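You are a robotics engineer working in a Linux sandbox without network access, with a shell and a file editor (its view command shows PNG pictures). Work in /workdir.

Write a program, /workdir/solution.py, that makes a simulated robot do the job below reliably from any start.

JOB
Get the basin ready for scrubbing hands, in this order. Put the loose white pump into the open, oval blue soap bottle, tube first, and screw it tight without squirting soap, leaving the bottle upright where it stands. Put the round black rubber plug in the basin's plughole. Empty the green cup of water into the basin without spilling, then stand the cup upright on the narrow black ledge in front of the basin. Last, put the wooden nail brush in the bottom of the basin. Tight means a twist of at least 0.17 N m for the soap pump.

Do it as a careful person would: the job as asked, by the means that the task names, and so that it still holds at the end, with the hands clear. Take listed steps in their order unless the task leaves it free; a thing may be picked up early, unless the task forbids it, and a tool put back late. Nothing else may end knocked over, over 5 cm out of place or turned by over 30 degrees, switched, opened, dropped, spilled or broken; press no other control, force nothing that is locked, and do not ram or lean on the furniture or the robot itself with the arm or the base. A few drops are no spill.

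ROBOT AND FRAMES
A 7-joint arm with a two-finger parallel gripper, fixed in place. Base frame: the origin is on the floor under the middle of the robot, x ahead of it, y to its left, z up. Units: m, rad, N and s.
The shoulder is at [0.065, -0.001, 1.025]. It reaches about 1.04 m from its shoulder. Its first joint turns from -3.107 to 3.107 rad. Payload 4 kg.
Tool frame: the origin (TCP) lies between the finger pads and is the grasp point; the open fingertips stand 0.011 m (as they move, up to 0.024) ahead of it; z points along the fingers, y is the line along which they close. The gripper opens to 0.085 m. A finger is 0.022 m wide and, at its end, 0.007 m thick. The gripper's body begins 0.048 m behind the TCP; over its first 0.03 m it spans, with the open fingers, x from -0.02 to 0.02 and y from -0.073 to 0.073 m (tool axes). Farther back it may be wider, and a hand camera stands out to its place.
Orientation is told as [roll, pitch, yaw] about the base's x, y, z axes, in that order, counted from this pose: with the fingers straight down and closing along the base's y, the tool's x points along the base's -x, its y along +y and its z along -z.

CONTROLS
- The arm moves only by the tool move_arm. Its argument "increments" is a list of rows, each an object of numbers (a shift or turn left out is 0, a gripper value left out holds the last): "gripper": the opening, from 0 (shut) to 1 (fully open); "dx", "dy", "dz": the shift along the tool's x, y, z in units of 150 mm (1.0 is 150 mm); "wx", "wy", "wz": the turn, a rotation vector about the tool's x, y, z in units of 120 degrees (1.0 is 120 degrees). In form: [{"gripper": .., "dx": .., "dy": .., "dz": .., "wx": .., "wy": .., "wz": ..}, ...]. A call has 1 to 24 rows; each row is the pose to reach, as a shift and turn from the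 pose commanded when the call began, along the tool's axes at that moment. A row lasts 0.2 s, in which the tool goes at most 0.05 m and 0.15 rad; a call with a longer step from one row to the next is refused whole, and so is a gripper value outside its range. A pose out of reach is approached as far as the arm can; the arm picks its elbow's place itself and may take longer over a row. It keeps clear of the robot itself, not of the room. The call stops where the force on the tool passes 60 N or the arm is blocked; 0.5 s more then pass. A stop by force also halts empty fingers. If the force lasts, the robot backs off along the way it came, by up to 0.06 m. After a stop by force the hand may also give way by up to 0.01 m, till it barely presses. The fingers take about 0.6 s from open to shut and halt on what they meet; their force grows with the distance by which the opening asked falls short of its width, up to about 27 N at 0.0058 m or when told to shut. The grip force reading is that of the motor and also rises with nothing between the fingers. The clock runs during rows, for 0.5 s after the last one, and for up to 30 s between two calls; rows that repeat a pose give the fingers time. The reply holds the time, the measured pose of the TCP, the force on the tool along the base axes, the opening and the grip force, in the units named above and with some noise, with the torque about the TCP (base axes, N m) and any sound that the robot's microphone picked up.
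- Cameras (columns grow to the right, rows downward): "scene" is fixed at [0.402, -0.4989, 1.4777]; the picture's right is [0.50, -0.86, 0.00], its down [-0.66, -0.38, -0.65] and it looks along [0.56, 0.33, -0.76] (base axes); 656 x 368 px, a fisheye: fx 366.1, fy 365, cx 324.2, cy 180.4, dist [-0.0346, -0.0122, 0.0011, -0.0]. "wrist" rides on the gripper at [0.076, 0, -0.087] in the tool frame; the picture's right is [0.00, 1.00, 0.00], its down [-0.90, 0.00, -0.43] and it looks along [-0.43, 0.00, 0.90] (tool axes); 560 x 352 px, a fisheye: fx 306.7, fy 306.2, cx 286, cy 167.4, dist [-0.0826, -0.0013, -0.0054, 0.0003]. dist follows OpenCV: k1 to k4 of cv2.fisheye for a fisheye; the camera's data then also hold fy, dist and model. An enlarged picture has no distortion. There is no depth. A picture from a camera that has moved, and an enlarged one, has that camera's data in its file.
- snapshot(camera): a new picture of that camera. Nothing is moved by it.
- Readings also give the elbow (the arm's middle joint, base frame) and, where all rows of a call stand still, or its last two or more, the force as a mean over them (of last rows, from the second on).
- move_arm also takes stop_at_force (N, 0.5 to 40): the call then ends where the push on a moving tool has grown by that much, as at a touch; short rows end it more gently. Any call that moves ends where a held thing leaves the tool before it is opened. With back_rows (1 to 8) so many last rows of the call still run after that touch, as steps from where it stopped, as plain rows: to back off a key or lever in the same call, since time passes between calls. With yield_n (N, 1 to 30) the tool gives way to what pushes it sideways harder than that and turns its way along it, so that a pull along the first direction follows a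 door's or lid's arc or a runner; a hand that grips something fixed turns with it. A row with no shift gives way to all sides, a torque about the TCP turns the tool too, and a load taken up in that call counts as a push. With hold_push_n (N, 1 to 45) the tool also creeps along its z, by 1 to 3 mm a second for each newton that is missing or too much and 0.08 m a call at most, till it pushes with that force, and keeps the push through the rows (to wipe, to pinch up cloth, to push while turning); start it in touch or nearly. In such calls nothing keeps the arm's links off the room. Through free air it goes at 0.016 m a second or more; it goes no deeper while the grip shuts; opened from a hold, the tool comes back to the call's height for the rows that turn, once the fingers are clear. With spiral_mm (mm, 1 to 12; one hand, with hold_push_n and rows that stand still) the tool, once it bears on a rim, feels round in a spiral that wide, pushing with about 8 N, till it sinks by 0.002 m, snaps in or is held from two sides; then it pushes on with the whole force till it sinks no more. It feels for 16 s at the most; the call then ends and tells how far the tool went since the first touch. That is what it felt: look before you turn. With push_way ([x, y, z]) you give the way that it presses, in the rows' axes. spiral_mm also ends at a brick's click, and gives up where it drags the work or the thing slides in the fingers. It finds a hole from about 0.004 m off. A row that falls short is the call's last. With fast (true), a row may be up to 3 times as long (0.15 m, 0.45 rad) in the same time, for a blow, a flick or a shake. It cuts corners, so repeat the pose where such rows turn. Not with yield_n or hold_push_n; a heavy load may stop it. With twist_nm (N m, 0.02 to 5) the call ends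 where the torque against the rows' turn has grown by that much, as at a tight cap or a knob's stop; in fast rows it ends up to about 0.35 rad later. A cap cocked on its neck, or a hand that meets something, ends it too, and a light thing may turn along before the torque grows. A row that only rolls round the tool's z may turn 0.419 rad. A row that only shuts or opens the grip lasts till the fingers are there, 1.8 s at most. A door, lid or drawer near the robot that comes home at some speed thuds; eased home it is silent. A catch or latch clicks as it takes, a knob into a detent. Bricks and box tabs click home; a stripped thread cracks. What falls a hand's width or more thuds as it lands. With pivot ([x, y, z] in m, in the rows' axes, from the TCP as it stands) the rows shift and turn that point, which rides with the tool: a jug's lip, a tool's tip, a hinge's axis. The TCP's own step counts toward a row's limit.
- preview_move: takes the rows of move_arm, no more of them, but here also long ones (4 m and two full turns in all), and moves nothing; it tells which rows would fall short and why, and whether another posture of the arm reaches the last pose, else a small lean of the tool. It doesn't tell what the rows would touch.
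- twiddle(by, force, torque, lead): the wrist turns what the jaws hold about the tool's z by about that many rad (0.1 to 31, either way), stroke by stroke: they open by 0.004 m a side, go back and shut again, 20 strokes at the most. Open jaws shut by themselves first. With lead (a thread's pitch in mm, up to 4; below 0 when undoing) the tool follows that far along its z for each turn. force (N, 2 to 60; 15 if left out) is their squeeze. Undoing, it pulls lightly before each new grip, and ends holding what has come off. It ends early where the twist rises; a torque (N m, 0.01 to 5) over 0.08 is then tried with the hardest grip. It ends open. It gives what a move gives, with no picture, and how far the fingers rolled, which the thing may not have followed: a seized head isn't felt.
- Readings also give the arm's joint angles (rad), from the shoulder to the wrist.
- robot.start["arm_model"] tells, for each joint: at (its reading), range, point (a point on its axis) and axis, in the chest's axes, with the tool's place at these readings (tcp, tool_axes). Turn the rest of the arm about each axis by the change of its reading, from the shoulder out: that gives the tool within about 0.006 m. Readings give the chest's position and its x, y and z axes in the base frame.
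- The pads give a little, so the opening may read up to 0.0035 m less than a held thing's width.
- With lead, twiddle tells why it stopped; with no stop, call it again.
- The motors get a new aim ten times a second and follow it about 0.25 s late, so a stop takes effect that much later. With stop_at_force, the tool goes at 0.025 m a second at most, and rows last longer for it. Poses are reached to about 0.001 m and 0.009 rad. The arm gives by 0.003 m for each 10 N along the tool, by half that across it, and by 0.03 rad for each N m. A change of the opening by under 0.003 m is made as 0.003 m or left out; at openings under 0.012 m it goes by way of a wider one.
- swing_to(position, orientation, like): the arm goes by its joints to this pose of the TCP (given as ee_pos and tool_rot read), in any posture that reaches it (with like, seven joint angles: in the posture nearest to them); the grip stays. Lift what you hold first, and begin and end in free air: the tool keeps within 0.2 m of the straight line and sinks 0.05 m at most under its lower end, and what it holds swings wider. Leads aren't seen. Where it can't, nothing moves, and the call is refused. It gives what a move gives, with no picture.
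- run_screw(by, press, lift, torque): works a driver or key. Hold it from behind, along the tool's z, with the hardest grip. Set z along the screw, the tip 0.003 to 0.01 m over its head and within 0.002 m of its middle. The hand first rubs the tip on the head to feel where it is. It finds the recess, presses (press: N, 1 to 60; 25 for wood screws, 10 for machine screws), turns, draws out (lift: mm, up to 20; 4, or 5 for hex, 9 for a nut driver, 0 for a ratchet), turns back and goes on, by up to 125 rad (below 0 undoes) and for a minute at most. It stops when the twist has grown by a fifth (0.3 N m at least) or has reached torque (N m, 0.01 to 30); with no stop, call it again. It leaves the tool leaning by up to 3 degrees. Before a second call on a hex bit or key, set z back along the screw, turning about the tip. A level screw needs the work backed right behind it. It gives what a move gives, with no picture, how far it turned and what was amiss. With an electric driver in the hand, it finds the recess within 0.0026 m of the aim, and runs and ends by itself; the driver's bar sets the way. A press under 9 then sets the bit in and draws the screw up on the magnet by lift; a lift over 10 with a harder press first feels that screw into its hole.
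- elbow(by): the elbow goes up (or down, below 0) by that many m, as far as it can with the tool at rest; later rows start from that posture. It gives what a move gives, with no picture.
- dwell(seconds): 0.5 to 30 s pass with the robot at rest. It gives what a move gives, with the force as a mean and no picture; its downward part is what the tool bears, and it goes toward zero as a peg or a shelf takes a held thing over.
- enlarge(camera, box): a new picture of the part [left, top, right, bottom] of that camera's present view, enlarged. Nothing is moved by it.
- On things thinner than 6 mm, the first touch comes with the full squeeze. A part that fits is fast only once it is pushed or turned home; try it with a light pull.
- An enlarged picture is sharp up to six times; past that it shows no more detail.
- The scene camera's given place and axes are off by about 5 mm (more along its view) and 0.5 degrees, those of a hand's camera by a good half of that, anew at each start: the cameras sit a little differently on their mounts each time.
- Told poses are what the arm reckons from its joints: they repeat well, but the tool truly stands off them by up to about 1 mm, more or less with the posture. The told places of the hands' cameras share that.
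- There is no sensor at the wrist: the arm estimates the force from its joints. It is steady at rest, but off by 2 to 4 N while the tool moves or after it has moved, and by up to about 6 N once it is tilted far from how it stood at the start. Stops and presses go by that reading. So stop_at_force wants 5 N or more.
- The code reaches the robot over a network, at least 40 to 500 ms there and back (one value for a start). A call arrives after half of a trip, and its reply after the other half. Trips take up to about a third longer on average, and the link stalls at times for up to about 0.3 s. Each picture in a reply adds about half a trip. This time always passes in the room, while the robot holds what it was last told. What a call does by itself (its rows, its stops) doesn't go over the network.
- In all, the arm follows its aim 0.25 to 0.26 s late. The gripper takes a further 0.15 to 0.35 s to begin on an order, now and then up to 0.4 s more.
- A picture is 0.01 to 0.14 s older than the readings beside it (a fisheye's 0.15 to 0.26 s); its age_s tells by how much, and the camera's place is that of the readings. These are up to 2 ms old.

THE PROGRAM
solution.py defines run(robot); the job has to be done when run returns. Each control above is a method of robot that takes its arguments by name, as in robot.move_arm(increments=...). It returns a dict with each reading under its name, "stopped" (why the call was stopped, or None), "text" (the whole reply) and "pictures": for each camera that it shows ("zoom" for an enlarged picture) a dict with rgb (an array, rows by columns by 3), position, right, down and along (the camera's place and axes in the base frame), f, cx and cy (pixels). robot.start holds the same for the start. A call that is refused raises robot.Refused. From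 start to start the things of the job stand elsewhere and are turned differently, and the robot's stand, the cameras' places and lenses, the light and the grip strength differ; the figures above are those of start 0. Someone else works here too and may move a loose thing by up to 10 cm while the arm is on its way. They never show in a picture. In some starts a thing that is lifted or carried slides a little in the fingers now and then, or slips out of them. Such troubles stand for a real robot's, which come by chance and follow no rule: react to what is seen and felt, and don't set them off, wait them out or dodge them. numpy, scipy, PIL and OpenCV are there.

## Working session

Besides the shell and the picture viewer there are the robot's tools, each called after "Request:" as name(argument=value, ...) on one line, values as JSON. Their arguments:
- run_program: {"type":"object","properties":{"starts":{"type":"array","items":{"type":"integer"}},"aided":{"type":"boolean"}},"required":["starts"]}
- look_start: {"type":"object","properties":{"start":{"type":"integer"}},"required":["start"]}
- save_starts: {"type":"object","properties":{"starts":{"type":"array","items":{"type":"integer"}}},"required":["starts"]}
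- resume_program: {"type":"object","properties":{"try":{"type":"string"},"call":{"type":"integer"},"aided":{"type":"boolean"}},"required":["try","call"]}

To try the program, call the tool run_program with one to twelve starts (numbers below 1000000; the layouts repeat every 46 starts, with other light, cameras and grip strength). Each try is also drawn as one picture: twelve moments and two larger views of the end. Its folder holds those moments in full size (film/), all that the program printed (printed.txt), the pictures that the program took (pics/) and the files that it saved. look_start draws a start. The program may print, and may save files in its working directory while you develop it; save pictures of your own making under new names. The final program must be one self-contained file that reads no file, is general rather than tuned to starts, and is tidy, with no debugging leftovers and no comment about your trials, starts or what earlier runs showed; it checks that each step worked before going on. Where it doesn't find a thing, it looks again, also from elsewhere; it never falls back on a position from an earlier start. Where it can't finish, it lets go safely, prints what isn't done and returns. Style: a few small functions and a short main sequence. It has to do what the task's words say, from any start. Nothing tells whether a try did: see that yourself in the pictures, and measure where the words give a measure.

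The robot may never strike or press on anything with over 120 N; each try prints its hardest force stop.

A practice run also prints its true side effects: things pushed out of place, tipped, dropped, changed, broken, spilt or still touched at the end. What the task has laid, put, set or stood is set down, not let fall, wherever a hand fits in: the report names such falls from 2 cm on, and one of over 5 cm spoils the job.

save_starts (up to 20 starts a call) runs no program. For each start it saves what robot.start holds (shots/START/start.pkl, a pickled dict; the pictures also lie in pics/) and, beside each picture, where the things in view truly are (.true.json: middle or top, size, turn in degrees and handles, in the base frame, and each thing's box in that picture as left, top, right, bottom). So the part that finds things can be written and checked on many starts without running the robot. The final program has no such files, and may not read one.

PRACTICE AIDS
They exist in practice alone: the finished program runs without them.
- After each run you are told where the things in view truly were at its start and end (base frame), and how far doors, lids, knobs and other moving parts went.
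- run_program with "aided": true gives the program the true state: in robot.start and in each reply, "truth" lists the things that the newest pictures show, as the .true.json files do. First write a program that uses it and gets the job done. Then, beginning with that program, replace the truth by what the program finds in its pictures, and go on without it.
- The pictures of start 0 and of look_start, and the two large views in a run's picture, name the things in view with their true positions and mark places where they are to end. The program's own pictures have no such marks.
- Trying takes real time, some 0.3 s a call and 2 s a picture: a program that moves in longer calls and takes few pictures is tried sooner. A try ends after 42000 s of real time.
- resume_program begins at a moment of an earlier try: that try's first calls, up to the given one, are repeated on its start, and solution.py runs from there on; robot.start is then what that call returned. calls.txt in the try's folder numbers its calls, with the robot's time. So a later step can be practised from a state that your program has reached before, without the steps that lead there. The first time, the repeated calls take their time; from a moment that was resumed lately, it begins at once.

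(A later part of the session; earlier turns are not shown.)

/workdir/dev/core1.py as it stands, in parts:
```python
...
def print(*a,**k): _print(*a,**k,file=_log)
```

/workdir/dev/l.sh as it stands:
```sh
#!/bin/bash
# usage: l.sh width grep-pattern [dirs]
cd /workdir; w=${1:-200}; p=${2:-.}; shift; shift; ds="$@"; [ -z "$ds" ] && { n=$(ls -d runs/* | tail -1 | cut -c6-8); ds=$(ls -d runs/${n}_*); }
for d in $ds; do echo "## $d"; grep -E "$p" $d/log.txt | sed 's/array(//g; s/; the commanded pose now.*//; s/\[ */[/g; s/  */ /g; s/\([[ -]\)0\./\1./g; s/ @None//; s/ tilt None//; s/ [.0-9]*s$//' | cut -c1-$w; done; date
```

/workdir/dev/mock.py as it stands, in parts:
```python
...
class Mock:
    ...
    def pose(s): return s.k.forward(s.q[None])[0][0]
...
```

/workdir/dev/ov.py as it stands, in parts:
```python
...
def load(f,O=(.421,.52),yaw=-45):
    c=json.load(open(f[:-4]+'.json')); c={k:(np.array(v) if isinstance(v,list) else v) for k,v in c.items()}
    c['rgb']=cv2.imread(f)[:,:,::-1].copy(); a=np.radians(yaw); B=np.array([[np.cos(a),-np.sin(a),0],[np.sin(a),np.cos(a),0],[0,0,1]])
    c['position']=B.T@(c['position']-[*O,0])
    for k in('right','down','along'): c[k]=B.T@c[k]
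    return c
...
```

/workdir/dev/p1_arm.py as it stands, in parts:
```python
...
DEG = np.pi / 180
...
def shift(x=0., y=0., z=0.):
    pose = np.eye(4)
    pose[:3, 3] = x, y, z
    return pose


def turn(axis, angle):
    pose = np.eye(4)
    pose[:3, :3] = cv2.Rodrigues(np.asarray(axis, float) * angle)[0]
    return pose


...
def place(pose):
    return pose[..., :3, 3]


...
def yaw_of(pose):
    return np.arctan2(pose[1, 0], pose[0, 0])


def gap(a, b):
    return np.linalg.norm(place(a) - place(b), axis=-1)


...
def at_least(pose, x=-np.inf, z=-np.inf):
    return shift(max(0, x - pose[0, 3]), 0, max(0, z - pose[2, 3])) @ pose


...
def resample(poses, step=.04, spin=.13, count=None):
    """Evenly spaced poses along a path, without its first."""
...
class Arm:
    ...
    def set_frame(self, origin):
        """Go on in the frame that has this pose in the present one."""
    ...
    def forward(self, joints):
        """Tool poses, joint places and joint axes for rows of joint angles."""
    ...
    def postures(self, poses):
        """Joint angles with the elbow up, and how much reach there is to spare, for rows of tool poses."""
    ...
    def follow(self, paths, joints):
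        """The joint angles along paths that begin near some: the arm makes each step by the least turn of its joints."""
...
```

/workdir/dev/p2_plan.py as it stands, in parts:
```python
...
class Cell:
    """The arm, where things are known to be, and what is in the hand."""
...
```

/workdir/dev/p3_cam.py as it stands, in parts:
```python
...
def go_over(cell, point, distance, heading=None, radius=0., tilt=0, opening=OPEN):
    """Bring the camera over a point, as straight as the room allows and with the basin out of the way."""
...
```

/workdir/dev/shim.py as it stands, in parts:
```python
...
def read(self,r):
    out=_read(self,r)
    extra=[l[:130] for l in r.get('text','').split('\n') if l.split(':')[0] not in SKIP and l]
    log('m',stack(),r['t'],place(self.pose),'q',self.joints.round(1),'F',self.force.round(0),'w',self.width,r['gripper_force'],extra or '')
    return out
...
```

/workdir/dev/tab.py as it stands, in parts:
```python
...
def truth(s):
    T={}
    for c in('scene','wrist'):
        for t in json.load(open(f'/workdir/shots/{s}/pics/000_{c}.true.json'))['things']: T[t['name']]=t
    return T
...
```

Request:
run_program(starts=[226,227,228,229,230,231,232,233], aided=true)

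```text
start 226: the program ran to its end; ended at 912 s after 486 calls; force stops 0; side effects: none; picture: runs/059_start226/film.png
truly, at the start (base frame, m): blue soap bottle middle [0.254, 0.405, 0.805], turned -51.0 degrees; rubber basin plug middle [0.435, 0.252, 0.763], turned -111.0 degrees; plughole top [0.419, 0.585, 0.772], turned -45.0 degrees; plastic cup middle [0.612, 0.091, 0.794], turned 162.0 degrees; white basin middle [0.421, 0.591, 0.808], turned -45.0 degrees; basin ledge top [0.249, 0.419, 0.744], turned -45.0 degrees; nail brush middle [0.191, 0.507, 0.761], turned -102.0 degrees; basin top [0.421, 0.591, 0.78], turned -45.0 degrees
truly, at the end (base frame, m): blue soap bottle middle [0.252, 0.42, 0.805], turned -46.0 degrees; rubber basin plug middle [0.419, 0.585, 0.791], turned -81.0 degrees; plughole top [0.419, 0.585, 0.772], turned -45.0 degrees; plastic cup middle [0.37, 0.299, 0.794], turned -19.0 degrees; white basin middle [0.421, 0.591, 0.808], turned -45.0 degrees; basin ledge top [0.249, 0.419, 0.744], turned -45.0 degrees; nail brush middle [0.374, 0.635, 0.798], turned -143.0 degrees; basin top [0.421, 0.591, 0.78], turned -45.0 degrees; soap pump head middle [0.25, 0.411, 0.895], slid to -0.0 (shut 0.0, open 0.011); soap pump middle [0.252, 0.42, 0.813], turned -14.0 degrees
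truly, parts that move: soap pump head slides from 0 (shut) to 11 (open) mm: -0 at the start, -0 to 0.8 on the way, -0 at the end; tap knob turns from 0 (shut) to 90 (open) degrees: 0 at the start, 0 to 0 on the way, 0 at the end; spare pump head slides from 0 (shut) to 11 (open) mm: -0 at the start, -0 to -0 on the way, -0 at the end
insert_pump: the tube does not go in
tighten_pump: the pump has come loose again
tighten_pump: the pump has come loose again
put_plug: the opening is not found

start 227: the program ran to its end; ended at 638 s after 330 calls; force stops 0; side effects: none; picture: runs/059_start227/film.png
truly, at the start (base frame, m): blue soap bottle middle [0.254, 0.335, 0.805], turned -51.0 degrees; rubber basin plug middle [0.403, 0.167, 0.763], turned -134.0 degrees; plughole top [0.419, 0.514, 0.772], turned -45.0 degrees; plastic cup middle [0.434, -0.085, 0.794], turned 138.0 degrees; white basin middle [0.421, 0.521, 0.808], turned -45.0 degrees; nail brush middle [0.108, 0.458, 0.761], turned 31.0 degrees; basin top [0.421, 0.521, 0.78], turned -45.0 degrees; tap knob middle [0.497, 0.591, 1.034], turned to 0.0 degrees (shut 0.0, open 90.0); soap pump middle [0.299, 0.32, 0.758], turned 26.0 degrees; soap pump head middle [0.328, 0.243, 0.755], slid to -0.0 (shut 0.0, open 0.011)
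truly, at the end (base frame, m): blue soap bottle middle [0.247, 0.347, 0.805], turned -55.0 degrees; rubber basin plug middle [0.419, 0.514, 0.791], turned 0.0 degrees; plughole top [0.419, 0.514, 0.772], turned -45.0 degrees; plastic cup middle [0.388, 0.207, 0.794], turned 33.0 degrees; white basin middle [0.421, 0.521, 0.808], turned -45.0 degrees; basin ledge top [0.249, 0.348, 0.744], turned -45.0 degrees; nail brush middle [0.433, 0.475, 0.797], turned -10.0 degrees; basin top [0.421, 0.521, 0.78], turned -45.0 degrees; soap pump head middle [0.244, 0.339, 0.895], slid to -0.0 (shut 0.0, open 0.011); soap pump middle [0.247, 0.347, 0.813], turned -25.0 degrees; tap knob middle [0.497, 0.591, 1.034], turned to 0.0 degrees (shut 0.0, open 90.0)
truly, parts that move: tap knob turns from 0 (shut) to 90 (open) degrees: 0 at the start, 0 to 0 on the way, 0 at the end; soap pump head slides from 0 (shut) to 11 (open) mm: -0 at the start, -0 to 0.6 on the way, -0 at the end; spare pump head slides from 0 (shut) to 11 (open) mm: -0 at the start, -0 to -0 on the way, -0 at the end

start 228: the program ran to its end; ended at 522 s after 279 calls; force stops 0; side effects: none; picture: runs/059_start228/film.png
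truly, at the start (base frame, m): blue soap bottle middle [0.36, 0.441, 0.805], turned -51.0 degrees; rubber basin plug middle [0.479, 0.34, 0.763], turned -46.0 degrees; plastic cup middle [0.643, 0.063, 0.794], turned 88.0 degrees; white basin middle [0.527, 0.627, 0.808], turned -45.0 degrees; basin ledge top [0.355, 0.454, 0.744], turned -45.0 degrees; nail brush middle [0.235, 0.644, 0.761], turned 163.0 degrees; basin top [0.527, 0.627, 0.78], turned -45.0 degrees; soap pump middle [0.405, 0.427, 0.758], turned 26.0 degrees
truly, at the end (base frame, m): blue soap bottle middle [0.366, 0.447, 0.805], turned -54.0 degrees; rubber basin plug middle [0.525, 0.62, 0.791], turned -100.0 degrees; plughole top [0.525, 0.62, 0.772], turned -45.0 degrees; plastic cup middle [0.495, 0.31, 0.794], turned 131.0 degrees; white basin middle [0.527, 0.627, 0.808], turned -45.0 degrees; basin ledge top [0.355, 0.454, 0.744], turned -45.0 degrees; nail brush middle [0.534, 0.553, 0.799], turned -153.0 degrees; basin top [0.527, 0.627, 0.78], turned -45.0 degrees; soap pump head middle [0.363, 0.455, 0.895], slid to -0.0 (shut 0.0, open 0.011); soap pump middle [0.366, 0.447, 0.813], turned -164.0 degrees; tap knob middle [0.603, 0.697, 1.034], turned to 0.0 degrees (shut 0.0, open 90.0)
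truly, parts that move: tap knob turns from 0 (shut) to 90 (open) degrees: 0 at the start, 0 to 0 on the way, 0 at the end; soap pump head slides from 0 (shut) to 11 (open) mm: -0 at the start, -0 to 0.8 on the way, -0 at the end; spare pump head slides from 0 (shut) to 11 (open) mm: -0 at the start, -0 to -0 on the way, -0 at the end

start 229: the program ran to its end; ended at 586 s after 317 calls; force stops 0; side effects: none; picture: runs/059_start229/film.png
truly, at the start (base frame, m): blue soap bottle middle [0.324, 0.335, 0.805], turned -51.0 degrees; rubber basin plug middle [0.492, 0.242, 0.763], turned -137.0 degrees; plughole top [0.49, 0.514, 0.772], turned -45.0 degrees; plastic cup middle [0.6, -0.094, 0.794], turned -95.0 degrees; white basin middle [0.492, 0.521, 0.808], turned -45.0 degrees; basin ledge top [0.319, 0.348, 0.744], turned -45.0 degrees; nail brush middle [0.271, 0.457, 0.761], turned -69.0 degrees; basin top [0.492, 0.521, 0.78], turned -45.0 degrees; soap pump head middle [0.399, 0.243, 0.755], slid to -0.0 (shut 0.0, open 0.011); soap pump middle [0.37, 0.321, 0.758], turned 26.0 degrees
truly, at the end (base frame, m): blue soap bottle middle [0.327, 0.327, 0.805], turned -69.0 degrees; rubber basin plug middle [0.49, 0.514, 0.791], turned -97.0 degrees; plughole top [0.49, 0.514, 0.772], turned -45.0 degrees; plastic cup middle [0.46, 0.206, 0.794], turned 103.0 degrees; white basin middle [0.492, 0.521, 0.808], turned -45.0 degrees; basin ledge top [0.319, 0.348, 0.744], turned -45.0 degrees; nail brush middle [0.518, 0.456, 0.798], turned 21.0 degrees; basin top [0.492, 0.521, 0.78], turned -45.0 degrees; soap pump head middle [0.322, 0.32, 0.895], slid to -0.0 (shut 0.0, open 0.011); soap pump middle [0.327, 0.327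, 0.813], turned -38.0 degrees; tap knob middle [0.568, 0.591, 1.034], turned to 0.0 degrees (shut 0.0, open 90.0)
truly, parts that move: soap pump head slides from 0 (shut) to 11 (open) mm: -0 at the start, -0 to 0.7 on the way, -0 at the end; tap knob turns from 0 (shut) to 90 (open) degrees: 0 at the start, 0 to 0 on the way, 0 at the end; spare pump head slides from 0 (shut) to 11 (open) mm: -0 at the start, -0 to -0 on the way, -0 at the end; top vanity unit drawer slides from 0 (shut) to 415 (open) mm: 0 at the start, 0 to 0 on the way, 0 at the end
put_plug: what was gripped is not lifted

start 230: the program ran to its end; ended at 515 s after 279 calls; force stops 0; side effects: none; picture: runs/059_start230/film.png
truly, at the start (base frame, m): blue soap bottle middle [0.36, 0.37, 0.805], turned -51.0 degrees; rubber basin plug middle [0.551, 0.247, 0.763], turned 133.0 degrees; plughole top [0.525, 0.55, 0.772], turned -45.0 degrees; plastic cup middle [0.523, 0.014, 0.794], turned -149.0 degrees; white basin middle [0.527, 0.556, 0.808], turned -45.0 degrees; nail brush middle [0.218, 0.567, 0.761], turned 16.0 degrees; basin top [0.527, 0.556, 0.78], turned -45.0 degrees; soap pump head middle [0.434, 0.278, 0.755], slid to -0.0 (shut 0.0, open 0.011); soap pump middle [0.405, 0.356, 0.758], turned 26.0 degrees
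truly, at the end (base frame, m): blue soap bottle middle [0.364, 0.362, 0.805], turned -45.0 degrees; rubber basin plug middle [0.525, 0.549, 0.791], turned 104.0 degrees; plughole top [0.525, 0.55, 0.772], turned -45.0 degrees; plastic cup middle [0.453, 0.284, 0.794], turned -123.0 degrees; white basin middle [0.527, 0.556, 0.808], turned -45.0 degrees; nail brush middle [0.543, 0.51, 0.797], turned -11.0 degrees; basin top [0.527, 0.556, 0.78], turned -45.0 degrees; soap pump head middle [0.362, 0.371, 0.895], slid to -0.0 (shut 0.0, open 0.011); soap pump middle [0.364, 0.362, 0.813], turned -170.0 degrees; tap knob middle [0.603, 0.626, 1.034], turned to 0.0 degrees (shut 0.0, open 90.0)
truly, parts that move: soap pump head slides from 0 (shut) to 11 (open) mm: -0 at the start, -0 to 0.7 on the way, -0 at the end; tap knob turns from 0 (shut) to 90 (open) degrees: 0 at the start, 0 to 0 on the way, 0 at the end; spare pump head slides from 0 (shut) to 11 (open) mm: -0 at the start, -0 to -0 on the way, -0 at the end

start 231: the program ran to its end; ended at 554 s after 293 calls; force stops 0; side effects: none; picture: runs/059_start231/film.png
truly, at the start (base frame, m): blue soap bottle middle [0.254, 0.334, 0.805], turned -51.0 degrees; rubber basin plug middle [0.39, 0.233, 0.763], turned -177.0 degrees; plughole top [0.419, 0.514, 0.772], turned -45.0 degrees; plastic cup middle [0.598, -0.011, 0.794], turned 35.0 degrees; white basin middle [0.421, 0.52, 0.808], turned -45.0 degrees; basin ledge top [0.249, 0.348, 0.744], turned -45.0 degrees; nail brush middle [0.153, 0.439, 0.761], turned -49.0 degrees; basin top [0.421, 0.52, 0.78], turned -45.0 degrees; spare pump head middle [0.688, -0.092, 0.895], slid to -0.0 (shut 0.0, open 0.011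); spare pump middle [0.693, -0.085, 0.813], turned -37.0 degrees; soap pump head middle [0.328, 0.243, 0.755], slid to -0.0 (shut 0.0, open 0.011); clear spare bottle middle [0.693, -0.085, 0.805], turned -37.0 degrees; soap pump middle [0.3, 0.32, 0.758], turned 26.0 degrees
truly, at the end (base frame, m): blue soap bottle middle [0.259, 0.345, 0.805], turned -48.0 degrees; rubber basin plug middle [0.419, 0.514, 0.791], turned -169.0 degrees; plughole top [0.419, 0.514, 0.772], turned -45.0 degrees; plastic cup middle [0.387, 0.208, 0.794], turned -124.0 degrees; white basin middle [0.421, 0.52, 0.808], turned -45.0 degrees; basin ledge top [0.249, 0.348, 0.744], turned -45.0 degrees; nail brush middle [0.467, 0.471, 0.798], turned 42.0 degrees; basin top [0.421, 0.52, 0.78], turned -45.0 degrees; soap pump head middle [0.253, 0.339, 0.895], slid to -0.0 (shut 0.0, open 0.011); soap pump middle [0.259, 0.345, 0.813], turned -46.0 degrees; tap knob middle [0.497, 0.59, 1.034], turned to 0.0 degrees (shut 0.0, open 90.0)
truly, parts that move: spare pump head slides from 0 (shut) to 11 (open) mm: -0 at the start, -0 to -0 on the way, -0 at the end; soap pump head slides from 0 (shut) to 11 (open) mm: -0 at the start, -0 to 0.7 on the way, -0 at the end; tap knob turns from 0 (shut) to 90 (open) degrees: 0 at the start, 0 to 0 on the way, 0 at the end

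start 232: the program ran to its end; ended at 21 s after 16 calls; force stops 0; side effects: none; picture: runs/059_start232/film.png
truly, at the start (base frame, m): blue soap bottle middle [0.37, -0.289, 0.805], turned -141.0 degrees; rubber basin plug middle [0.296, -0.461, 0.763], turned 56.0 degrees; plughole top [0.55, -0.455, 0.772], turned -135.0 degrees; plastic cup middle [0.002, -0.36, 0.794], turned -120.0 degrees; white basin middle [0.556, -0.457, 0.808], turned -135.0 degrees; basin ledge top [0.383, -0.284, 0.744], turned -135.0 degrees; nail brush middle [0.541, -0.179, 0.761], turned 97.0 degrees; basin top [0.556, -0.457, 0.78], turned -135.0 degrees
truly, at the end (base frame, m): blue soap bottle middle [0.37, -0.289, 0.805], turned -141.0 degrees; rubber basin plug middle [0.296, -0.461, 0.763], turned 56.0 degrees; plughole top [0.55, -0.455, 0.772], turned -135.0 degrees; plastic cup middle [0.002, -0.36, 0.794], turned -120.0 degrees; white basin middle [0.556, -0.457, 0.808], turned -135.0 degrees; nail brush middle [0.541, -0.179, 0.761], turned 97.0 degrees; basin top [0.556, -0.457, 0.78], turned -135.0 degrees
get_bearings: there is no clear way
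get_bearings: there is no clear way
get_bearings: there is no clear way
get_bearings: there is no clear way
Not done: find the basin; put the pump into the bottle; screw the pump tight; plug the basin; empty the cup and stand it on the ledge; put the brush in the basin

start 233: the program ran to its end; ended at 687 s after 293 calls; force stops 0; side effects: none; picture: runs/059_start233/film.png
truly, at the start (base frame, m): blue soap bottle middle [0.36, 0.37, 0.805], turned -51.0 degrees; rubber basin plug middle [0.478, 0.219, 0.763], turned -129.0 degrees; plughole top [0.525, 0.549, 0.772], turned -45.0 degrees; plastic cup middle [0.655, 0.059, 0.794], turned 67.0 degrees; white basin middle [0.528, 0.556, 0.808], turned -45.0 degrees; basin ledge top [0.355, 0.383, 0.744], turned -45.0 degrees; nail brush middle [0.238, 0.452, 0.761], turned 116.0 degrees; basin top [0.528, 0.556, 0.78], turned -45.0 degrees
truly, at the end (base frame, m): blue soap bottle middle [0.355, 0.368, 0.805], turned -51.0 degrees; rubber basin plug middle [0.525, 0.549, 0.791], turned 90.0 degrees; plughole top [0.525, 0.549, 0.772], turned -45.0 degrees; plastic cup middle [0.432, 0.305, 0.794], turned 112.0 degrees; white basin middle [0.528, 0.556, 0.808], turned -45.0 degrees; basin ledge top [0.355, 0.383, 0.744], turned -45.0 degrees; nail brush middle [0.458, 0.588, 0.799], turned 62.0 degrees; basin top [0.528, 0.556, 0.78], turned -45.0 degrees; soap pump head middle [0.354, 0.376, 0.895], slid to -0.0 (shut 0.0, open 0.011); soap pump middle [0.355, 0.368, 0.813], turned -171.0 degrees
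truly, parts that move: tap knob turns from 0 (shut) to 90 (open) degrees: 0 at the start, 0 to 0 on the way, 0 at the end; soap pump head slides from 0 (shut) to 11 (open) mm: -0 at the start, -0 to 0.7 on the way, -0 at the end; spare pump head slides from 0 (shut) to 11 (open) mm: -0 at the start, -0 to -0 on the way, -0 at the end
```

```bash
cd /workdir/dev && ./l.sh 150 '!![^r]*[a-z] [a-z]*[<_]|FAIL|  N ' | grep -v "refused swing"
```

```text
## runs/059_start226
!! the tube does not go in insert_pump
 N [0 0 0 0 0 0 0 0 0 1 5 5 4 4 4 4] .08 true z [.255, .405, .817] 0
!! the pump has come loose again tighten_pump
!! the pump has come loose again tighten_pump
## runs/059_start227
 N [0 0 0 0 0 5 6 6 5 5 5 5 4 4 5 4] .56 true z [.253, .337, .826] 0
 N [0 0 0 0 0 4 6 6 5 6 6 6 3 4 5 4] .58 true z [.253, .337, .826] 0
 N [0 0 0 0 0 5 6 6 5 6 6 6 4 4 5 4] .59 true z [.253, .337, .826] 0
 N [0 0 0 0 0 4 6 6 5 6 6 6 4 4 5 4] .60 true z [.253, .337, .826] 0
 N [0 0 0 0 0 5 6 6 5 5 6 6 4 4 5 4] .58 true z [.254, .337, .826] 0
 N [0 0 0 0 0 5 6 6 5 6 6 6 4 4 5 4] .60 true z [.253, .337, .826] 1
 N [0 0 0 0 0 2 6 6 4 6 6 6 3 4 5 4] .59 true z [.254, .336, .826] 0
 N [0 0 0 0 0 5 6 6 5 5 6 6 4 4 5 4] .58 true z [.254, .337, .826] 0
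 N [0 0 0 0 0 6 6 6 5 5 6 5 4 4 5 4] .57 true z [.253, .337, .826] 0
 N [0 0 0 0 0 1 1 1 1 1 6 6 4 5 5 5] .11 true z [.254, .337, .817] 1
## runs/059_start228
 N [1 1 1 1 1 1 5 8 6 8 7 8 8 6 5 5] .80 true z [.362, .441, .826] 0
 N [1 1 1 1 1 1 7 9 7 8 8 8 9 5 5 6] .84 true z [.362, .442, .826] 0
 N [0 0 1 1 1 1 1 1 1 1 1 8 8 7 5 6] .18 true z [.362, .441, .817] 0
## runs/059_start229
 N [0 0 0 0 0 0 5 4 3 4 4 4 2 3 3 4] .46 true z [.327, .333, .826] 1
 N [0 0 0 0 0 0 4 4 3 4 4 4 2 3 3 4] .42 true z [.326, .333, .826] 0
 N [0 0 0 0 0 0 5 4 3 4 4 4 2 3 3 4] .43 true z [.326, .334, .826] 0
 N [0 0 0 0 0 0 0 0 0 0 3 4 3 3 3 4] .00 true z [.326, .332, .817] 0
## runs/059_start230
 N [1 1 1 1 1 3 7 5 7 6 7 7 4 5 5 5] .68 true z [.362, .368, .826] 0
 N [1 0 1 1 1 1 1 1 1 1 7 7 4 6 6 6] .16 true z [.362, .368, .818] 2
## runs/059_start231
 N [1 1 1 1 1 1 8 7 8 6 8 8 8 4 5 4] .79 true z [.254, .336, .826] 0
 N [1 1 1 1 1 1 8 7 8 6 8 8 8 4 4 4] .76 true z [.253, .336, .826] 0
 N [0 0 0 0 1 1 1 1 1 1 7 8 8 4 4 4] .14 true z [.255, .335, .817] 0
## runs/059_start232
## runs/059_start233
 N [1 1 1 1 1 7 8 7 8 7 8 8 5 5 6 6] .81 true z [.36, .369, .826] 0
 N [1 0 1 1 1 1 1 1 1 1 7 8 5 5 5 5] .18 true z [.359, .369, .817] 0
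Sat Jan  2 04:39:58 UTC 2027
```

```bash
cd /workdir/dev && ./l.sh 230 '.' runs/059_start232 | head -50
```

```text
## runs/059_start232
m set_frame<__init__<__init_ .0 [.3758 -.022 1.123 ] q [1.9 -.6 1.1 1.6 .6 1.8 2.4] F [. . .] w .0852 .0 
===== get_bearings [. . .]
m set_frame<find_washstand<g .0 [.3758 -.022 1.123 ] q [1.9 -.6 1.1 1.6 .6 1.8 2.4] F [. . .] w .0852 .0 
 f find_washstand<get_bearing washstand .30 [.5555 -.4541] -132 off 717.5 err [-.5 2.9] 3 z .808 tilt 0
m set_frame<find_washstand<g .0 [-.2009 -.4227 1.123 ] q [1.9 -.6 1.1 1.6 .6 1.8 2.4] F [. . .] w .0852 .0 
m press<free_hand 3.3 [-.2008 -.4224 1.1221] q [1.9 -.6 1.1 1.6 .6 1.8 2.4] F [-. -1. .] w .0852 .1 
m grip<let_go<free_hand 4.2 [-.2007 -.4224 1.1221] q [1.9 -.6 1.1 1.6 .6 1.8 2.4] F [-. -1. .] w .0852 .1 
m let_go<free_hand 5.3 [-.2001 -.4224 1.1521] q [1.9 -.6 1.1 1.5 .6 1.8 2.5] F [-. -1. -2.] w .0852 .0 
m set_frame<find_washstand<g 5.3 [.3755 -.0228 1.1521] q [1.9 -.6 1.1 1.5 .6 1.8 2.5] F [-. . -2.] w .0852 .0 
 f find_washstand<get_bearing washstand .34 [.552 -.458] -132 off 717.3 err [-4. -1.] 3 z .808 tilt 0
m set_frame<find_washstand<g 5.3 [-.2053 -.4224 1.1521] q [1.9 -.6 1.1 1.5 .6 1.8 2.5] F [-. -1. -2.] w .0852 .0 
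m press<free_hand 8.6 [-.2057 -.4227 1.1488] q [1.9 -.6 1.1 1.6 .6 1.8 2.5] F [. -1. -1.] w .0852 .1 
m grip<let_go<free_hand 9.5 [-.2057 -.4227 1.1489] q [1.9 -.6 1.1 1.6 .6 1.8 2.5] F [. -1. -1.] w .0852 .0 
m let_go<free_hand 10.7 [-.2065 -.4226 1.1787] q [1.9 -.6 1.1 1.4 .6 1.9 2.5] F [1. -1. -1.] w .0852 .1 
m set_frame<find_washstand<g 10.7 [.3761 -.0218 1.1787] q [1.9 -.6 1.1 1.4 .6 1.9 2.5] F [-1. -. -1.] w .0852 .1 
 f find_washstand<get_bearing washstand .35 [.5485 -.4619] -135 off 717.1 err [-7.5 -4.9] 0 z .808 tilt 0
m set_frame<find_washstand<g 10.7 [-.1893 -.4331 1.1787] q [1.9 -.6 1.1 1.4 .6 1.9 2.5] F [1. -1. -1.] w .0852 .1 
m press<free_hand 13.9 [-.189 -.4334 1.1768] q [1.9 -.6 1.1 1.5 .6 1.9 2.5] F [-. -2. -1.] w .0852 .1 
m grip<let_go<free_hand 14.8 [-.1891 -.4335 1.1769] q [1.9 -.6 1.1 1.5 .6 1.9 2.5] F [-. -2. -1.] w .0852 .1 
m let_go<free_hand 15.9 [-.1886 -.4333 1.207 ] q [1.9 -.5 1.1 1.3 .5 2. 2.5] F [-1. . -1.] w .0852 .1 
m set_frame<find_washstand<g 15.9 [.3755 -.0222 1.207 ] q [1.9 -.5 1.1 1.3 .5 2. 2.5] F [1. 1. -1.] w .0852 .1 
 f find_washstand<get_bearing washstand .36 [.5485 -.4619] -135 off 717.1 err [-7.5 -4.9] 0 z .808 tilt 0
m set_frame<find_washstand<g 15.9 [-.1886 -.4333 1.207 ] q [1.9 -.5 1.1 1.3 .5 2. 2.5] F [-1. . -1.] w .0852 .1 
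m press<free_hand 19.2 [-.1887 -.433 1.2051] q [1.9 -.6 1.1 1.4 .5 2. 2.5] F [-1. . .] w .0852 .0 
m grip<let_go<free_hand 20.1 [-.1887 -.433 1.2051] q [1.9 -.6 1.1 1.4 .5 2. 2.5] F [-1. . .] w .0852 .1 
m let_go<free_hand 21.2 [-.1882 -.4337 1.2352] q [2. -.5 1.2 1.2 .5 2.1 2.6] F [. -2. -1.] w .0852 .1 
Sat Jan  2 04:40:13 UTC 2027
```

View /workdir/runs/059_start232/film.png

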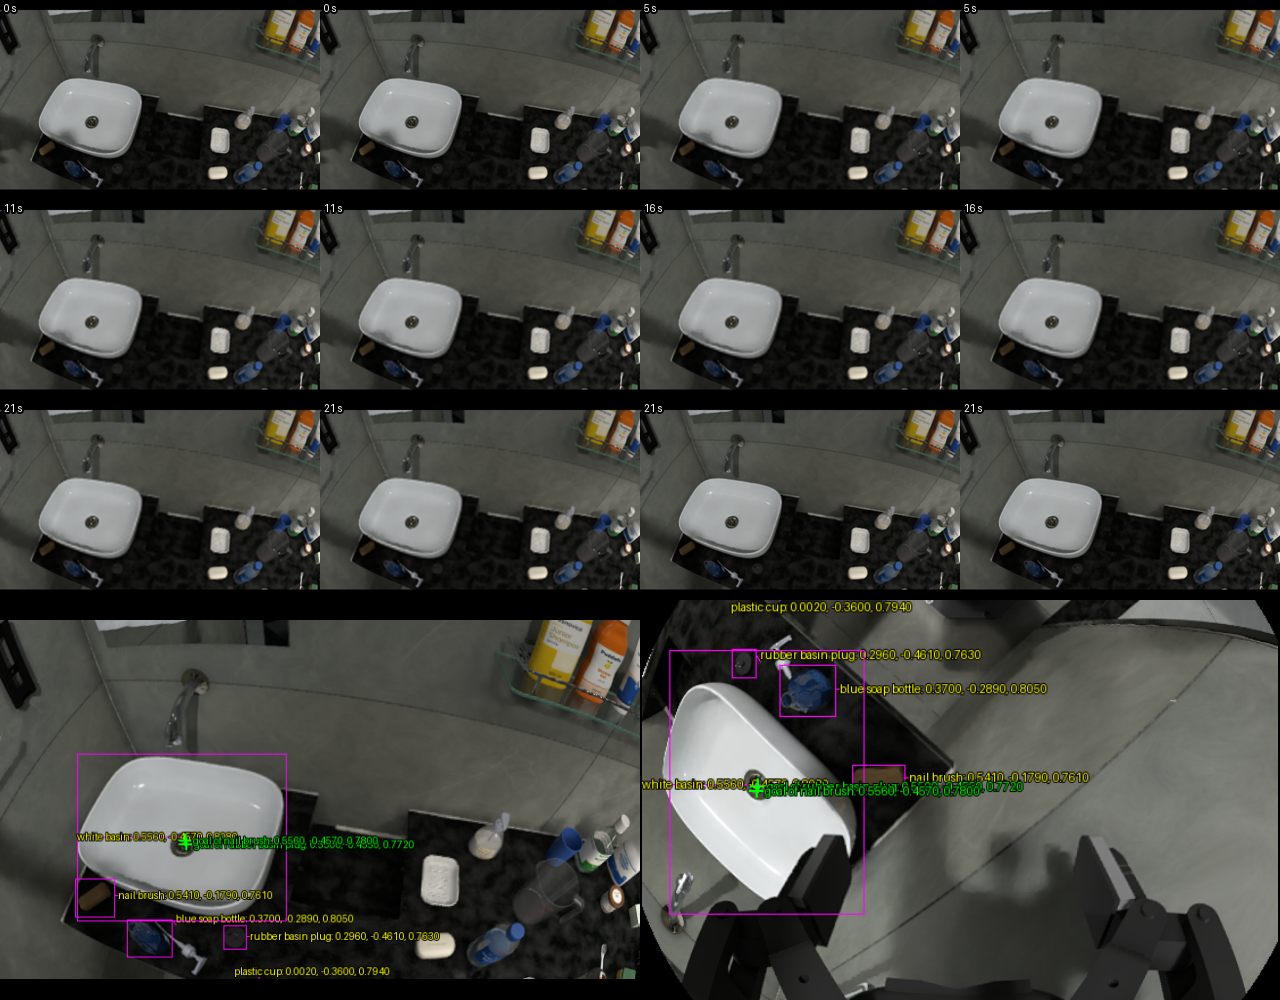

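```bash
cd /workdir/dev && cat mock.py; cat mk.sh; python3 - <<'EOF'
import pickle,numpy as np
for i in range(48):
    s=pickle.load(open(f'/workdir/shots/{i}/start.pkl','rb'))
    q=np.array(s['joint angles'])
    if abs(q[2])>.15 or i in (2,): print(i,q.round(2),s['ee_pos'],s['elbow'])
EOF
```

```text
# kinematic stand-in for the robot: plans the whole job with perfect sight
import pickle,sys,time,traceback
src=''.join(open('/workdir/dev/'+f).read() for f in('p1_arm.py','p2_plan.py','p3_cam.py','p4_task.py'))
exec(compile(src,'sol','exec'))
np.set_printoptions(precision=3,suppress=True,linewidth=200)
from tab import truth
NAMES={'blue soap bottle':'bottle','rubber basin plug':'plug','plastic cup':'cup','nail brush':'brush'}
W={}; NOTES=[]; V='-v' in sys.argv
def zz(*a): pass
zz_slide=log=zz
def where():
    f=sys._getframe(2); n=[]
    while f and f.f_code.co_name not in('attempt','<module>','job') and len(n)<7: n.append(f.f_code.co_name); f=f.f_back
    return '<'.join(x for x in n if x not in('send','move','<genexpr>','move_arm','swing_to'))
class Mock:
    class Refused(Exception): pass
    def __init__(s,layout):
        s.start=pickle.load(open(f'/workdir/shots/{layout}/start.pkl','rb')); s.k=Arm(s); s.q=s.k.joints.copy(); s.w=.085; s.t=0; s.low=(1,''); s.j3=0; s.calls=0
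    def pose(s): return s.k.forward(s.q[None])[0][0]
    def reply(s,stopped=None):
        P=s.pose(); s.calls+=1
        if V: print('   ',where()[:40],place(s.cell.arm.base@P),s.q.round(1))
        return {'joint angles':s.q.tolist(),'gripper_width':s.w,'tool_rot':Rotation.from_matrix((P@FINGERS_DOWN)[:3,:3]).as_euler('xyz'),'ee_pos':place(P),'wrist_force':[0,0,20],'stopped':stopped}
    def ik(s,T,q):
        lo,hi=s.k.limits.T
        for _ in range(30):
            P,pv,sh=(a[0] for a in s.k.forward(q[None]))
            e=np.r_[place(T)-place(P),Rotation.from_matrix(T[:3,:3]@P[:3,:3].T).as_rotvec()]
            if np.abs(e).max()<1e-5: break
            J=np.vstack([np.cross(sh,place(P)-pv).T,sh.T])
            for _ in range(3):
                d=J.T@np.linalg.solve(J@J.T+1e-4*np.eye(6),e); d*=min(1,.2/np.abs(d).max()); bad=(q+d<lo)|(q+d>hi)
                if not bad.any(): break
                J[:,bad]=0
            q=np.clip(q+d,lo,hi)
        return q
    def watch(s,qs):
        c=s.cell; qs=np.array(qs); P=c.arm.base@s.k.forward(qs)[0]; w=where()
        ign=['neck','spout']+[n for n in c.things if gap(c.things[n],P[-1])<.2 and ('take<' in w or 'let_go' in w or 'twist' in w)]
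        near=any(x in w for x in('feel','set_down','let_go')) or not any(x in w for x in('travel','free_hand'))
        r=c.room(P,qs,width=s.w,ignore=ign,load=c.load[:0] if near else None)
        if r.min()<s.low[0]: s.low=(r.min(),w)
        if np.abs(qs[-1,2])>abs(s.j3) and abs(qs[-1,1])>.15: s.j3=qs[-1,2]; s.j3w=w
    def move_arm(s,increments,**o):
        P0=s.pose(); qs=[]
        for r in increments:
            if 'gripper' in r:
                s.w=r['gripper']*OPEN; w=where()
                if s.w==0: s.w=.021 if 'twist' in w else {'pump':.028,'plug':.004,'cup':.07,'brush':.039}[W['last']] if 'take<' in w and 'locate' not in w or 'free_hand' in w and len(s.cell.load) else 0
                return s.reply()
            T=P0@shift(*[r[k]*.15 for k in('dx','dy','dz')])@turn(np.array([r[k] for k in('wx','wy','wz')]),120*DEG)
            s.q=s.ik(T,s.q); qs.append(s.q)
        if gap(T,s.pose())>.003 or angle_between(T,s.pose())>.03: NOTES.append('SHORT %.3f %.2f %s'%(gap(T,s.pose()),angle_between(T,s.pose()),where()))
        s.watch(qs); s.t+=.2*len(increments)+1; return s.reply()
    def swing_to(s,position,orientation,like):
        r,p,y=orientation; T=shift(*position)@turn(Z,y)@turn(Y,p)@turn(X,r)@FINGERS_DOWN
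        q=s.ik(T,np.array(like)); s.watch(np.linspace(s.q,q,20)); s.t+=1+1.5*np.abs(q-s.q).max(); s.q=q; return s.reply()
    def dwell(s,seconds): pass
class Pic:
    def lay_out(s,*a): return np.ones((3,3,3))*[1,3,1],None
snap=lambda arm:Pic(); zoom=lambda *a:Pic(); slide=lambda *a:np.eye(4)
def find(p,name,guess,reach,sweep=180,finest=0,allowed=None):
    if name in('ring','tube','plughole'): return 1,guess
    if name in('pump','plug','cup','brush') and 'look_at' in where(): W['last']=name
    P=W[name]; return (1,P) if allowed or gap(P,guess)<.04 else (0,guess)
toppled=lambda p,b: b if W['top'] else None
def feel_for(arm,rim,sunk): arm.move(shift(z=-.006)@rim)
def set_down(arm,force=9):
    if W['last']!='plug': arm.move(shift(z=-.016)@arm.pose)
_let_go=let_go
def let_go(cell,*a,**k):
    if len(cell.load):
        P=cell.arm.pose@W['hold']; W[W['last']]=shift(*P[:3,3])@turn(Z,yaw_of(P))
        if W['last']=='brush': W['top']=max(0,W['top']-1)
        if W['last']=='pump': W['spout']=W['neck']@turn(Z,yaw_of(cell.arm.pose)+np.pi/2); W['turns']=0
    _let_go(cell,*a,**k)
_take=take
def take(*a): W['hold']=_take(*a); return W['hold']
_twist=twist_head
def twist_head(cell,angle,force):
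    _twist(cell,angle,force); W['spout']=W['spout']@turn(Z,-angle)
    free=min(angle,max(0,540*DEG-W['turns'])) if force else 0; W['turns']+=free; W['bottle']=W['bottle']@turn(Z,free-angle)
def job(layout,seed,steps):
    rng=np.random.default_rng([layout,seed]); r=Mock(layout); c=r.cell=Cell(r); T=truth(layout); b=T['white basin']
    c.arm.set_frame(shift(*b['centre'][:2])@turn(Z,b['yaw']*DEG)); W.clear(); NOTES.clear(); home={}
    for k,n in NAMES.items():
        W[n]=c.arm.base@shift(*T[k]['centre'][:2],TOP)@turn(Z,T[k]['yaw']*DEG) if k in T else shift(*{'brush':(-.17,-.22),'cup':(.42,-.3),'plug':(.2,-.25),'bottle':(0,0)}[n],TOP)
    W['bottle']=W['neck']=shift(.013,-.25,TOP)@turn(Z,-6*DEG); W['pump']=shift(.056,-.227,TOP)@turn(Z,161*DEG)@shift(-.0125); c.things['plughole']=shift(.003,-.006,.772)
    for n in ('plug','cup','brush') if seed else ():
        for _ in range(200):
            P=shift(*(turn(Z,rng.uniform(0,7))[:2,0]*rng.uniform(.03,.1)))@W[n]@turn(Z,rng.uniform(-.5,.5))
            pts=carry(P,np.c_[oval(*BULK[n][:2],4 if n=='brush' else 2),np.full(96,BULK[n][3])]); c.things.update({k:W[k] for k in('bottle','pump','plug','cup','brush') if k!=n})
            if c.clearance(pts,[n]).min()>.01 and ((pts[:,1]>np.where(pts[:,0]>.265,-.557,-.305))&(pts[:,1]<np.where(pts[:,0]>.25,-.07,-.11))).all(): W[n]=P; break
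    c.things={'plughole':c.things['plughole']}; home={n:place(W[n])[:2].round(2).tolist()+[int(yaw_of(W[n])/DEG)] for n in('plug','cup','brush')}
    r.q=c.arm.postures((shift(0,-.124,1.11)@pointing(np.pi/2,.6))[None])[0][0]; c.arm.read(r.reply()); out=[]
    W['spout']=W['neck']; W['turns']=0; W['top']=2*(seed>=100)
    if seed>=100: W['brush']=W['brush']@turn(Z,np.pi*(seed%2))
    if 3 not in steps: c.things['plug']=c.things['plughole']
    if 4 not in steps and 3 not in steps: c.things['cup']=shift(.19,-.245,TOP)
    if 1 not in steps: c.things['bottle']=c.things['spout']=W['spout']=W['neck']; W['turns']=0
    for i in steps:
        step,loose,_=STEPS[i]; r.low=(1,''); r.j3=0
        try:
            if loose: survey(c,loose)
            step(c)
        except Trouble as e:
            n={3:'plug',4:'cup',5:'brush'}.get(i)
            out.append('%s FAIL %s [%s] %s'%(step.__name__,e,'<'.join(f.name for f in traceback.extract_tb(e.__traceback__)[-2:0:-1]),home.get(n,''))); c.load=c.load[:0]
            r.q=c.arm.postures((shift(0,-.124,1.11)@pointing(np.pi/2,.6))[None])[0][0]; c.arm.read(r.reply())
        if r.low[0]<-.002: out.append('%s ROOM %.3f %s'%(step.__name__,*r.low))
        if r.j3>.8 or r.j3<-1.6: out.append('J3 %.1f %s'%(r.j3,r.j3w))
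    return out+NOTES[:2],r.t
if __name__=='__main__':
    a=[x for x in sys.argv[1:] if x!='-v']; steps=list(map(int,a[0])); bad=n=0; ts=[]
    for seed in eval(a[2]):
        for layout in eval(a[1]):
            out,t=job(layout,seed,steps); n+=1; bad+=bool(out); ts.append(t)
            if out: print(layout,seed,' | '.join(out),flush=True)
    print(bad,'of',n,'time %.0f'%np.mean(ts))
#!/bin/bash
cd /workdir/dev; export OMP_NUM_THREADS=1
python3 mock.py $1 'range(23)' "$2" > m0.txt 2>&1 & python3 mock.py $1 'range(23,46)' "$2" > m1.txt 2>&1; wait; cut -c1-230 m0.txt m1.txt
1 [-0.35  0.25 -1.    1.44  0.21  1.56  2.51] [0.4003, 0.1506, 1.1228] [0.1512, -0.0421, 1.434]
2 [-0.97  0.06  0.02  1.55  0.    1.53 -2.15] [0.2476, -0.2839, 1.1233] [0.07, -0.0241, 1.445]
3 [ 1.9  -0.49  1.24  1.63  0.46  1.67  2.49] [0.3763, 0.0164, 1.1229] [0.1322, -0.179, 1.399]
4 [-0.04  0.29 -0.66  1.14  0.18  1.77  2.57] [0.4308, 0.1618, 1.183] [0.175, -0.0108, 1.4301]
7 [ 2.12 -0.29  1.37  1.42  0.28  1.77  2.44] [0.3589, 0.1131, 1.1846] [0.128, -0.0909, 1.4298]
13 [ 2.13 -0.23  1.46  1.32  0.23  1.84  2.53] [0.3594, 0.1115, 1.2132] [0.1169, -0.0688, 1.436]
14 [-0.1   0.44 -0.73  1.15  0.29  1.65  2.59] [0.4995, 0.144, 1.1232] [0.2361, -0.025, 1.4061]
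15 [ 0.38  0.03 -0.18  1.58  0.01  1.53  2.59] [0.3357, 0.1692, 1.123] [0.072, -0.0009, 1.445]
18 [ 1.59  0.12  0.22  1.29 -0.03  1.74  1.77] [0.1186, 0.357, 1.1847] [0.064, 0.052, 1.442]
19 [ 0.44  0.24 -0.21  1.35  0.05  1.56  2.5 ] [0.3979, 0.2308, 1.1228] [0.1511, 0.0361, 1.434]
20 [ 1.89 -0.48  1.21  1.41  0.47  1.88  2.57] [0.3766, -0.0097, 1.1891] [0.1279, -0.177, 1.4009]
22 [-0.04  0.31  0.39  1.24 -0.12  1.62 -2.74] [0.4811, -0.1292, 1.1293] [0.1899, -0.0109, 1.4248]
25 [ 2.11 -0.32  1.34  1.48  0.32  1.73  2.41] [0.3608, 0.1076, 1.1674] [0.1339, -0.1051, 1.4259]
32 [ 1.61  0.13  0.15  1.26 -0.02  1.75  1.68] [0.0887, 0.3651, 1.1883] [0.063, 0.0561, 1.4418]
33 [ 1.42  0.22 -0.57  1.4   0.12  1.56  1.16] [-0.0517, 0.3729, 1.1237] [0.0801, 0.087, 1.4358]
38 [ 1.88 -0.47  1.25  1.63  0.44  1.66  2.52] [0.3766, 0.0146, 1.1233] [0.125, -0.1728, 1.4031]
44 [ 1.91 -0.39  1.28  1.33  0.4   1.9   2.63] [0.3759, 0.0071, 1.2123] [0.1201, -0.1418, 1.4159]
```

Request:
save_starts(starts=[232])

```text
shots/232: start.pkl, pics/000_scene.true.json, pics/000_wrist.true.json
```

```bash
cd /workdir/dev && cat tab.py | head -20; cat > t51.py <<'EOF'
import sys; sys.argv=[sys.argv[0]]+sys.argv[1:]
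exec(open('mock.py').read().split("if __name__")[0])
n=int(sys.argv[1])
r=Mock(n); c=r.cell=Cell(r); T=truth(n); b=T['white basin']; arm=c.arm
arm.set_frame(shift(*b['centre'][:2])@turn(Z,b['yaw']*DEG))
print(place(arm.pose),arm.joints,'base',place(arm.base),yaw_of(arm.base)/DEG,'room',c.room(arm.pose[None],arm.joints[None]),arm.forward(arm.joints[None])[1][0,[3,5]],arm.limits[:,1])
def detour(self, goal, posture):
        arm, routes = self.arm, []
        ends, starts = (arm.pose, goal), np.array([arm.joints, posture]); print('goal',place(goal),posture)
        rolls = np.maximum(np.abs(starts[:, 6:]), arm.limits[6, 1] - .2)
        for left, height in product((-1, -.08, .02), (0, .97, 1.04, 1.11)):
            paths = np.array([resample([end, at_least(end, left, height)], count=4) for end in ends])
            legs = arm.follow(paths, starts)
            legs[..., 6] = np.clip(legs[..., 6], -rolls, rolls)
            joints = np.vstack([legs[0], np.linspace(*legs[:, -1], 24), legs[1]])
            room = self.room(arm.forward(joints)[0], joints)
            risk = (np.minimum(room - .04, 0) ** 2).sum() * 100 + gap(paths[:, 0], paths[:, -1]).sum() / 8
            within = (np.abs(joints) < arm.limits[:, 1]).all() and arm.postures(paths[:, -1])[1].min() > 0
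            if height in(0,1.11): print(left,height,within,'%.2f'%risk,(room[::2]*100).round().astype(int),legs[0,-1].round(1))
        print(place(arm.forward(np.linspace(*starts,7))[0]))
        return _d(self,goal,posture)
_d=Cell.detour; Cell.detour=detour
go_over(c,np.array([0,0,.772]),.21,None,.036)
EOF
python3 t51.py 232 2>&1 | tail -22
```

```text
import pickle,json,numpy as np,os
np.set_printoptions(precision=3,suppress=True,linewidth=200)
def truth(s):
    T={}
    for c in('scene','wrist'):
        for t in json.load(open(f'/workdir/shots/{s}/pics/000_{c}.true.json'))['things']: T[t['name']]=t
    return T
if __name__=='__main__':
  names=set()
  for s in range(48):
    if not os.path.exists(f'shots/{s}'): continue
    d=pickle.load(open(f'shots/{s}/start.pkl','rb'))
    T=truth(s); names|=set(T)
    def f(n):
        if n not in T: return '-'
        t=T[n]; p=t.get('centre',t.get('top'))
        return '%.3f,%.3f,%.3f/%d'%(*p,t['yaw'])
    print(s,'ee',np.array(d['ee_pos']),'basin',f('white basin'),'bot',f('blue soap bottle'),'pump',f('soap pump'),'plug',f('rubber basin plug'),'cup',f('plastic cup'),'brush',f('nail brush'))
  print(names)
-1 1.11 True 5.81 [ 3  3  3  4  4  4  4  0 -4 -3 -5 -4  2  8  5  7] [ 1.9 -0.6  1.1  1.6  0.6  1.8  2.4]
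-0.08 0 True 5.58 [ 6  8 10 11  9  7  3  1 -4 -5 -6 -2  6  7  5  5] [ 1.6 -0.7  0.9  1.7  0.6  1.9  2.5]
-0.08 1.11 True 3.60 [ 6  8 10 11 12 10  7  3 -1 -1 -5 -2  3  9  5  7] [ 1.6 -0.7  0.9  1.7  0.6  1.9  2.5]
0.02 0 True 3.83 [ 7 14 13 14 16 13  9  4 -2 -3 -4 -1  6  7  5  5] [ 1.4 -0.9  0.7  1.8  0.6  2.   2.6]
0.02 1.11 True 1.68 [ 7 14 13 14 17 16 12  8  3  2 -3 -1  4  9  5  7] [ 1.4 -0.9  0.7  1.8  0.6  2.   2.6]
[[-0.18  -0.434  1.123]
 [-0.191 -0.434  1.174]
 [-0.227 -0.406  1.184]
 [-0.256 -0.329  1.147]
 [-0.234 -0.216  1.071]
 [-0.141 -0.102  0.973]
 [ 0.019 -0.029  0.872]]
Traceback (most recent call last):
  File "/workdir/dev/t51.py", line 23, in <module>
    go_over(c,np.array([0,0,.772]),.21,None,.036)
    ~~~~~~~^^^^^^^^^^^^^^^^^^^^^^^^^^^^^^^^^^^^^^
  File "sol", line 552, in go_over
  File "sol", line 369, in travel
  File "/workdir/dev/t51.py", line 21, in detour
    return _d(self,goal,posture)
  File "sol", line 361, in detour
Trouble: there is no clear way
```

Request:
save_starts(starts=[300,301,302,303,304,305,306,307,308,309,310,311,312,313,314,315,316,317,318,319])

```text
shots/300: start.pkl, pics/000_scene.true.json, pics/000_wrist.true.json
shots/301: start.pkl, pics/000_scene.true.json, pics/000_wrist.true.json
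shots/302: start.pkl, pics/000_scene.true.json, pics/000_wrist.true.json
shots/303: start.pkl, pics/000_scene.true.json, pics/000_wrist.true.json
shots/304: start.pkl, pics/000_scene.true.json, pics/000_wrist.true.json
shots/305: start.pkl, pics/000_scene.true.json, pics/000_wrist.true.json
shots/306: start.pkl, pics/000_scene.true.json, pics/000_wrist.true.json
shots/307: start.pkl, pics/000_scene.true.json, pics/000_wrist.true.json
shots/308: start.pkl, pics/000_scene.true.json, pics/000_wrist.true.json
shots/309: start.pkl, pics/000_scene.true.json, pics/000_wrist.true.json
shots/310: start.pkl, pics/000_scene.true.json, pics/000_wrist.true.json
shots/311: start.pkl, pics/000_scene.true.json, pics/000_wrist.true.json
shots/312: start.pkl, pics/000_scene.true.json, pics/000_wrist.true.json
shots/313: start.pkl, pics/000_scene.true.json, pics/000_wrist.true.json
shots/314: start.pkl, pics/000_scene.true.json, pics/000_wrist.true.json
shots/315: start.pkl, pics/000_scene.true.json, pics/000_wrist.true.json
shots/316: start.pkl, pics/000_scene.true.json, pics/000_wrist.true.json
shots/317: start.pkl, pics/000_scene.true.json, pics/000_wrist.true.json
shots/318: start.pkl, pics/000_scene.true.json, pics/000_wrist.true.json
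shots/319: start.pkl, pics/000_scene.true.json, pics/000_wrist.true.json
```

Request:
save_starts(starts=[320,321,322,323,324,325,326,327,328,329,330,331,332,333,334,335,336,337,338,339])

```text
shots/320: start.pkl, pics/000_scene.true.json, pics/000_wrist.true.json
shots/321: start.pkl, pics/000_scene.true.json, pics/000_wrist.true.json
shots/322: start.pkl, pics/000_scene.true.json, pics/000_wrist.true.json
shots/323: start.pkl, pics/000_scene.true.json, pics/000_wrist.true.json
shots/324: start.pkl, pics/000_scene.true.json, pics/000_wrist.true.json
shots/325: start.pkl, pics/000_scene.true.json, pics/000_wrist.true.json
shots/326: start.pkl, pics/000_scene.true.json, pics/000_wrist.true.json
shots/327: start.pkl, pics/000_scene.true.json, pics/000_wrist.true.json
shots/328: start.pkl, pics/000_scene.true.json, pics/000_wrist.true.json
shots/329: start.pkl, pics/000_scene.true.json, pics/000_wrist.true.json
shots/330: start.pkl, pics/000_scene.true.json, pics/000_wrist.true.json
shots/331: start.pkl, pics/000_scene.true.json, pics/000_wrist.true.json
shots/332: start.pkl, pics/000_scene.true.json, pics/000_wrist.true.json
shots/333: start.pkl, pics/000_scene.true.json, pics/000_wrist.true.json
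shots/334: start.pkl, pics/000_scene.true.json, pics/000_wrist.true.json
shots/335: start.pkl, pics/000_scene.true.json, pics/000_wrist.true.json
shots/336: start.pkl, pics/000_scene.true.json, pics/000_wrist.true.json
shots/337: start.pkl, pics/000_scene.true.json, pics/000_wrist.true.json
shots/338: start.pkl, pics/000_scene.true.json, pics/000_wrist.true.json
shots/339: start.pkl, pics/000_scene.true.json, pics/000_wrist.true.json
```

Request:
save_starts(starts=[340,341,342,343,344,345,346,347,348,349,350,351,352,353,354,355,356,357,358,359])

```text
shots/340: start.pkl, pics/000_scene.true.json, pics/000_wrist.true.json
shots/341: start.pkl, pics/000_scene.true.json, pics/000_wrist.true.json
shots/342: start.pkl, pics/000_scene.true.json, pics/000_wrist.true.json
shots/343: start.pkl, pics/000_scene.true.json, pics/000_wrist.true.json
shots/344: start.pkl, pics/000_scene.true.json, pics/000_wrist.true.json
shots/345: start.pkl, pics/000_scene.true.json, pics/000_wrist.true.json
shots/346: start.pkl, pics/000_scene.true.json, pics/000_wrist.true.json
shots/347: start.pkl, pics/000_scene.true.json, pics/000_wrist.true.json
shots/348: start.pkl, pics/000_scene.true.json, pics/000_wrist.true.json
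shots/349: start.pkl, pics/000_scene.true.json, pics/000_wrist.true.json
shots/350: start.pkl, pics/000_scene.true.json, pics/000_wrist.true.json
shots/351: start.pkl, pics/000_scene.true.json, pics/000_wrist.true.json
shots/352: start.pkl, pics/000_scene.true.json, pics/000_wrist.true.json
shots/353: start.pkl, pics/000_scene.true.json, pics/000_wrist.true.json
shots/354: start.pkl, pics/000_scene.true.json, pics/000_wrist.true.json
shots/355: start.pkl, pics/000_scene.true.json, pics/000_wrist.true.json
shots/356: start.pkl, pics/000_scene.true.json, pics/000_wrist.true.json
shots/357: start.pkl, pics/000_scene.true.json, pics/000_wrist.true.json
shots/358: start.pkl, pics/000_scene.true.json, pics/000_wrist.true.json
shots/359: start.pkl, pics/000_scene.true.json, pics/000_wrist.true.json
```

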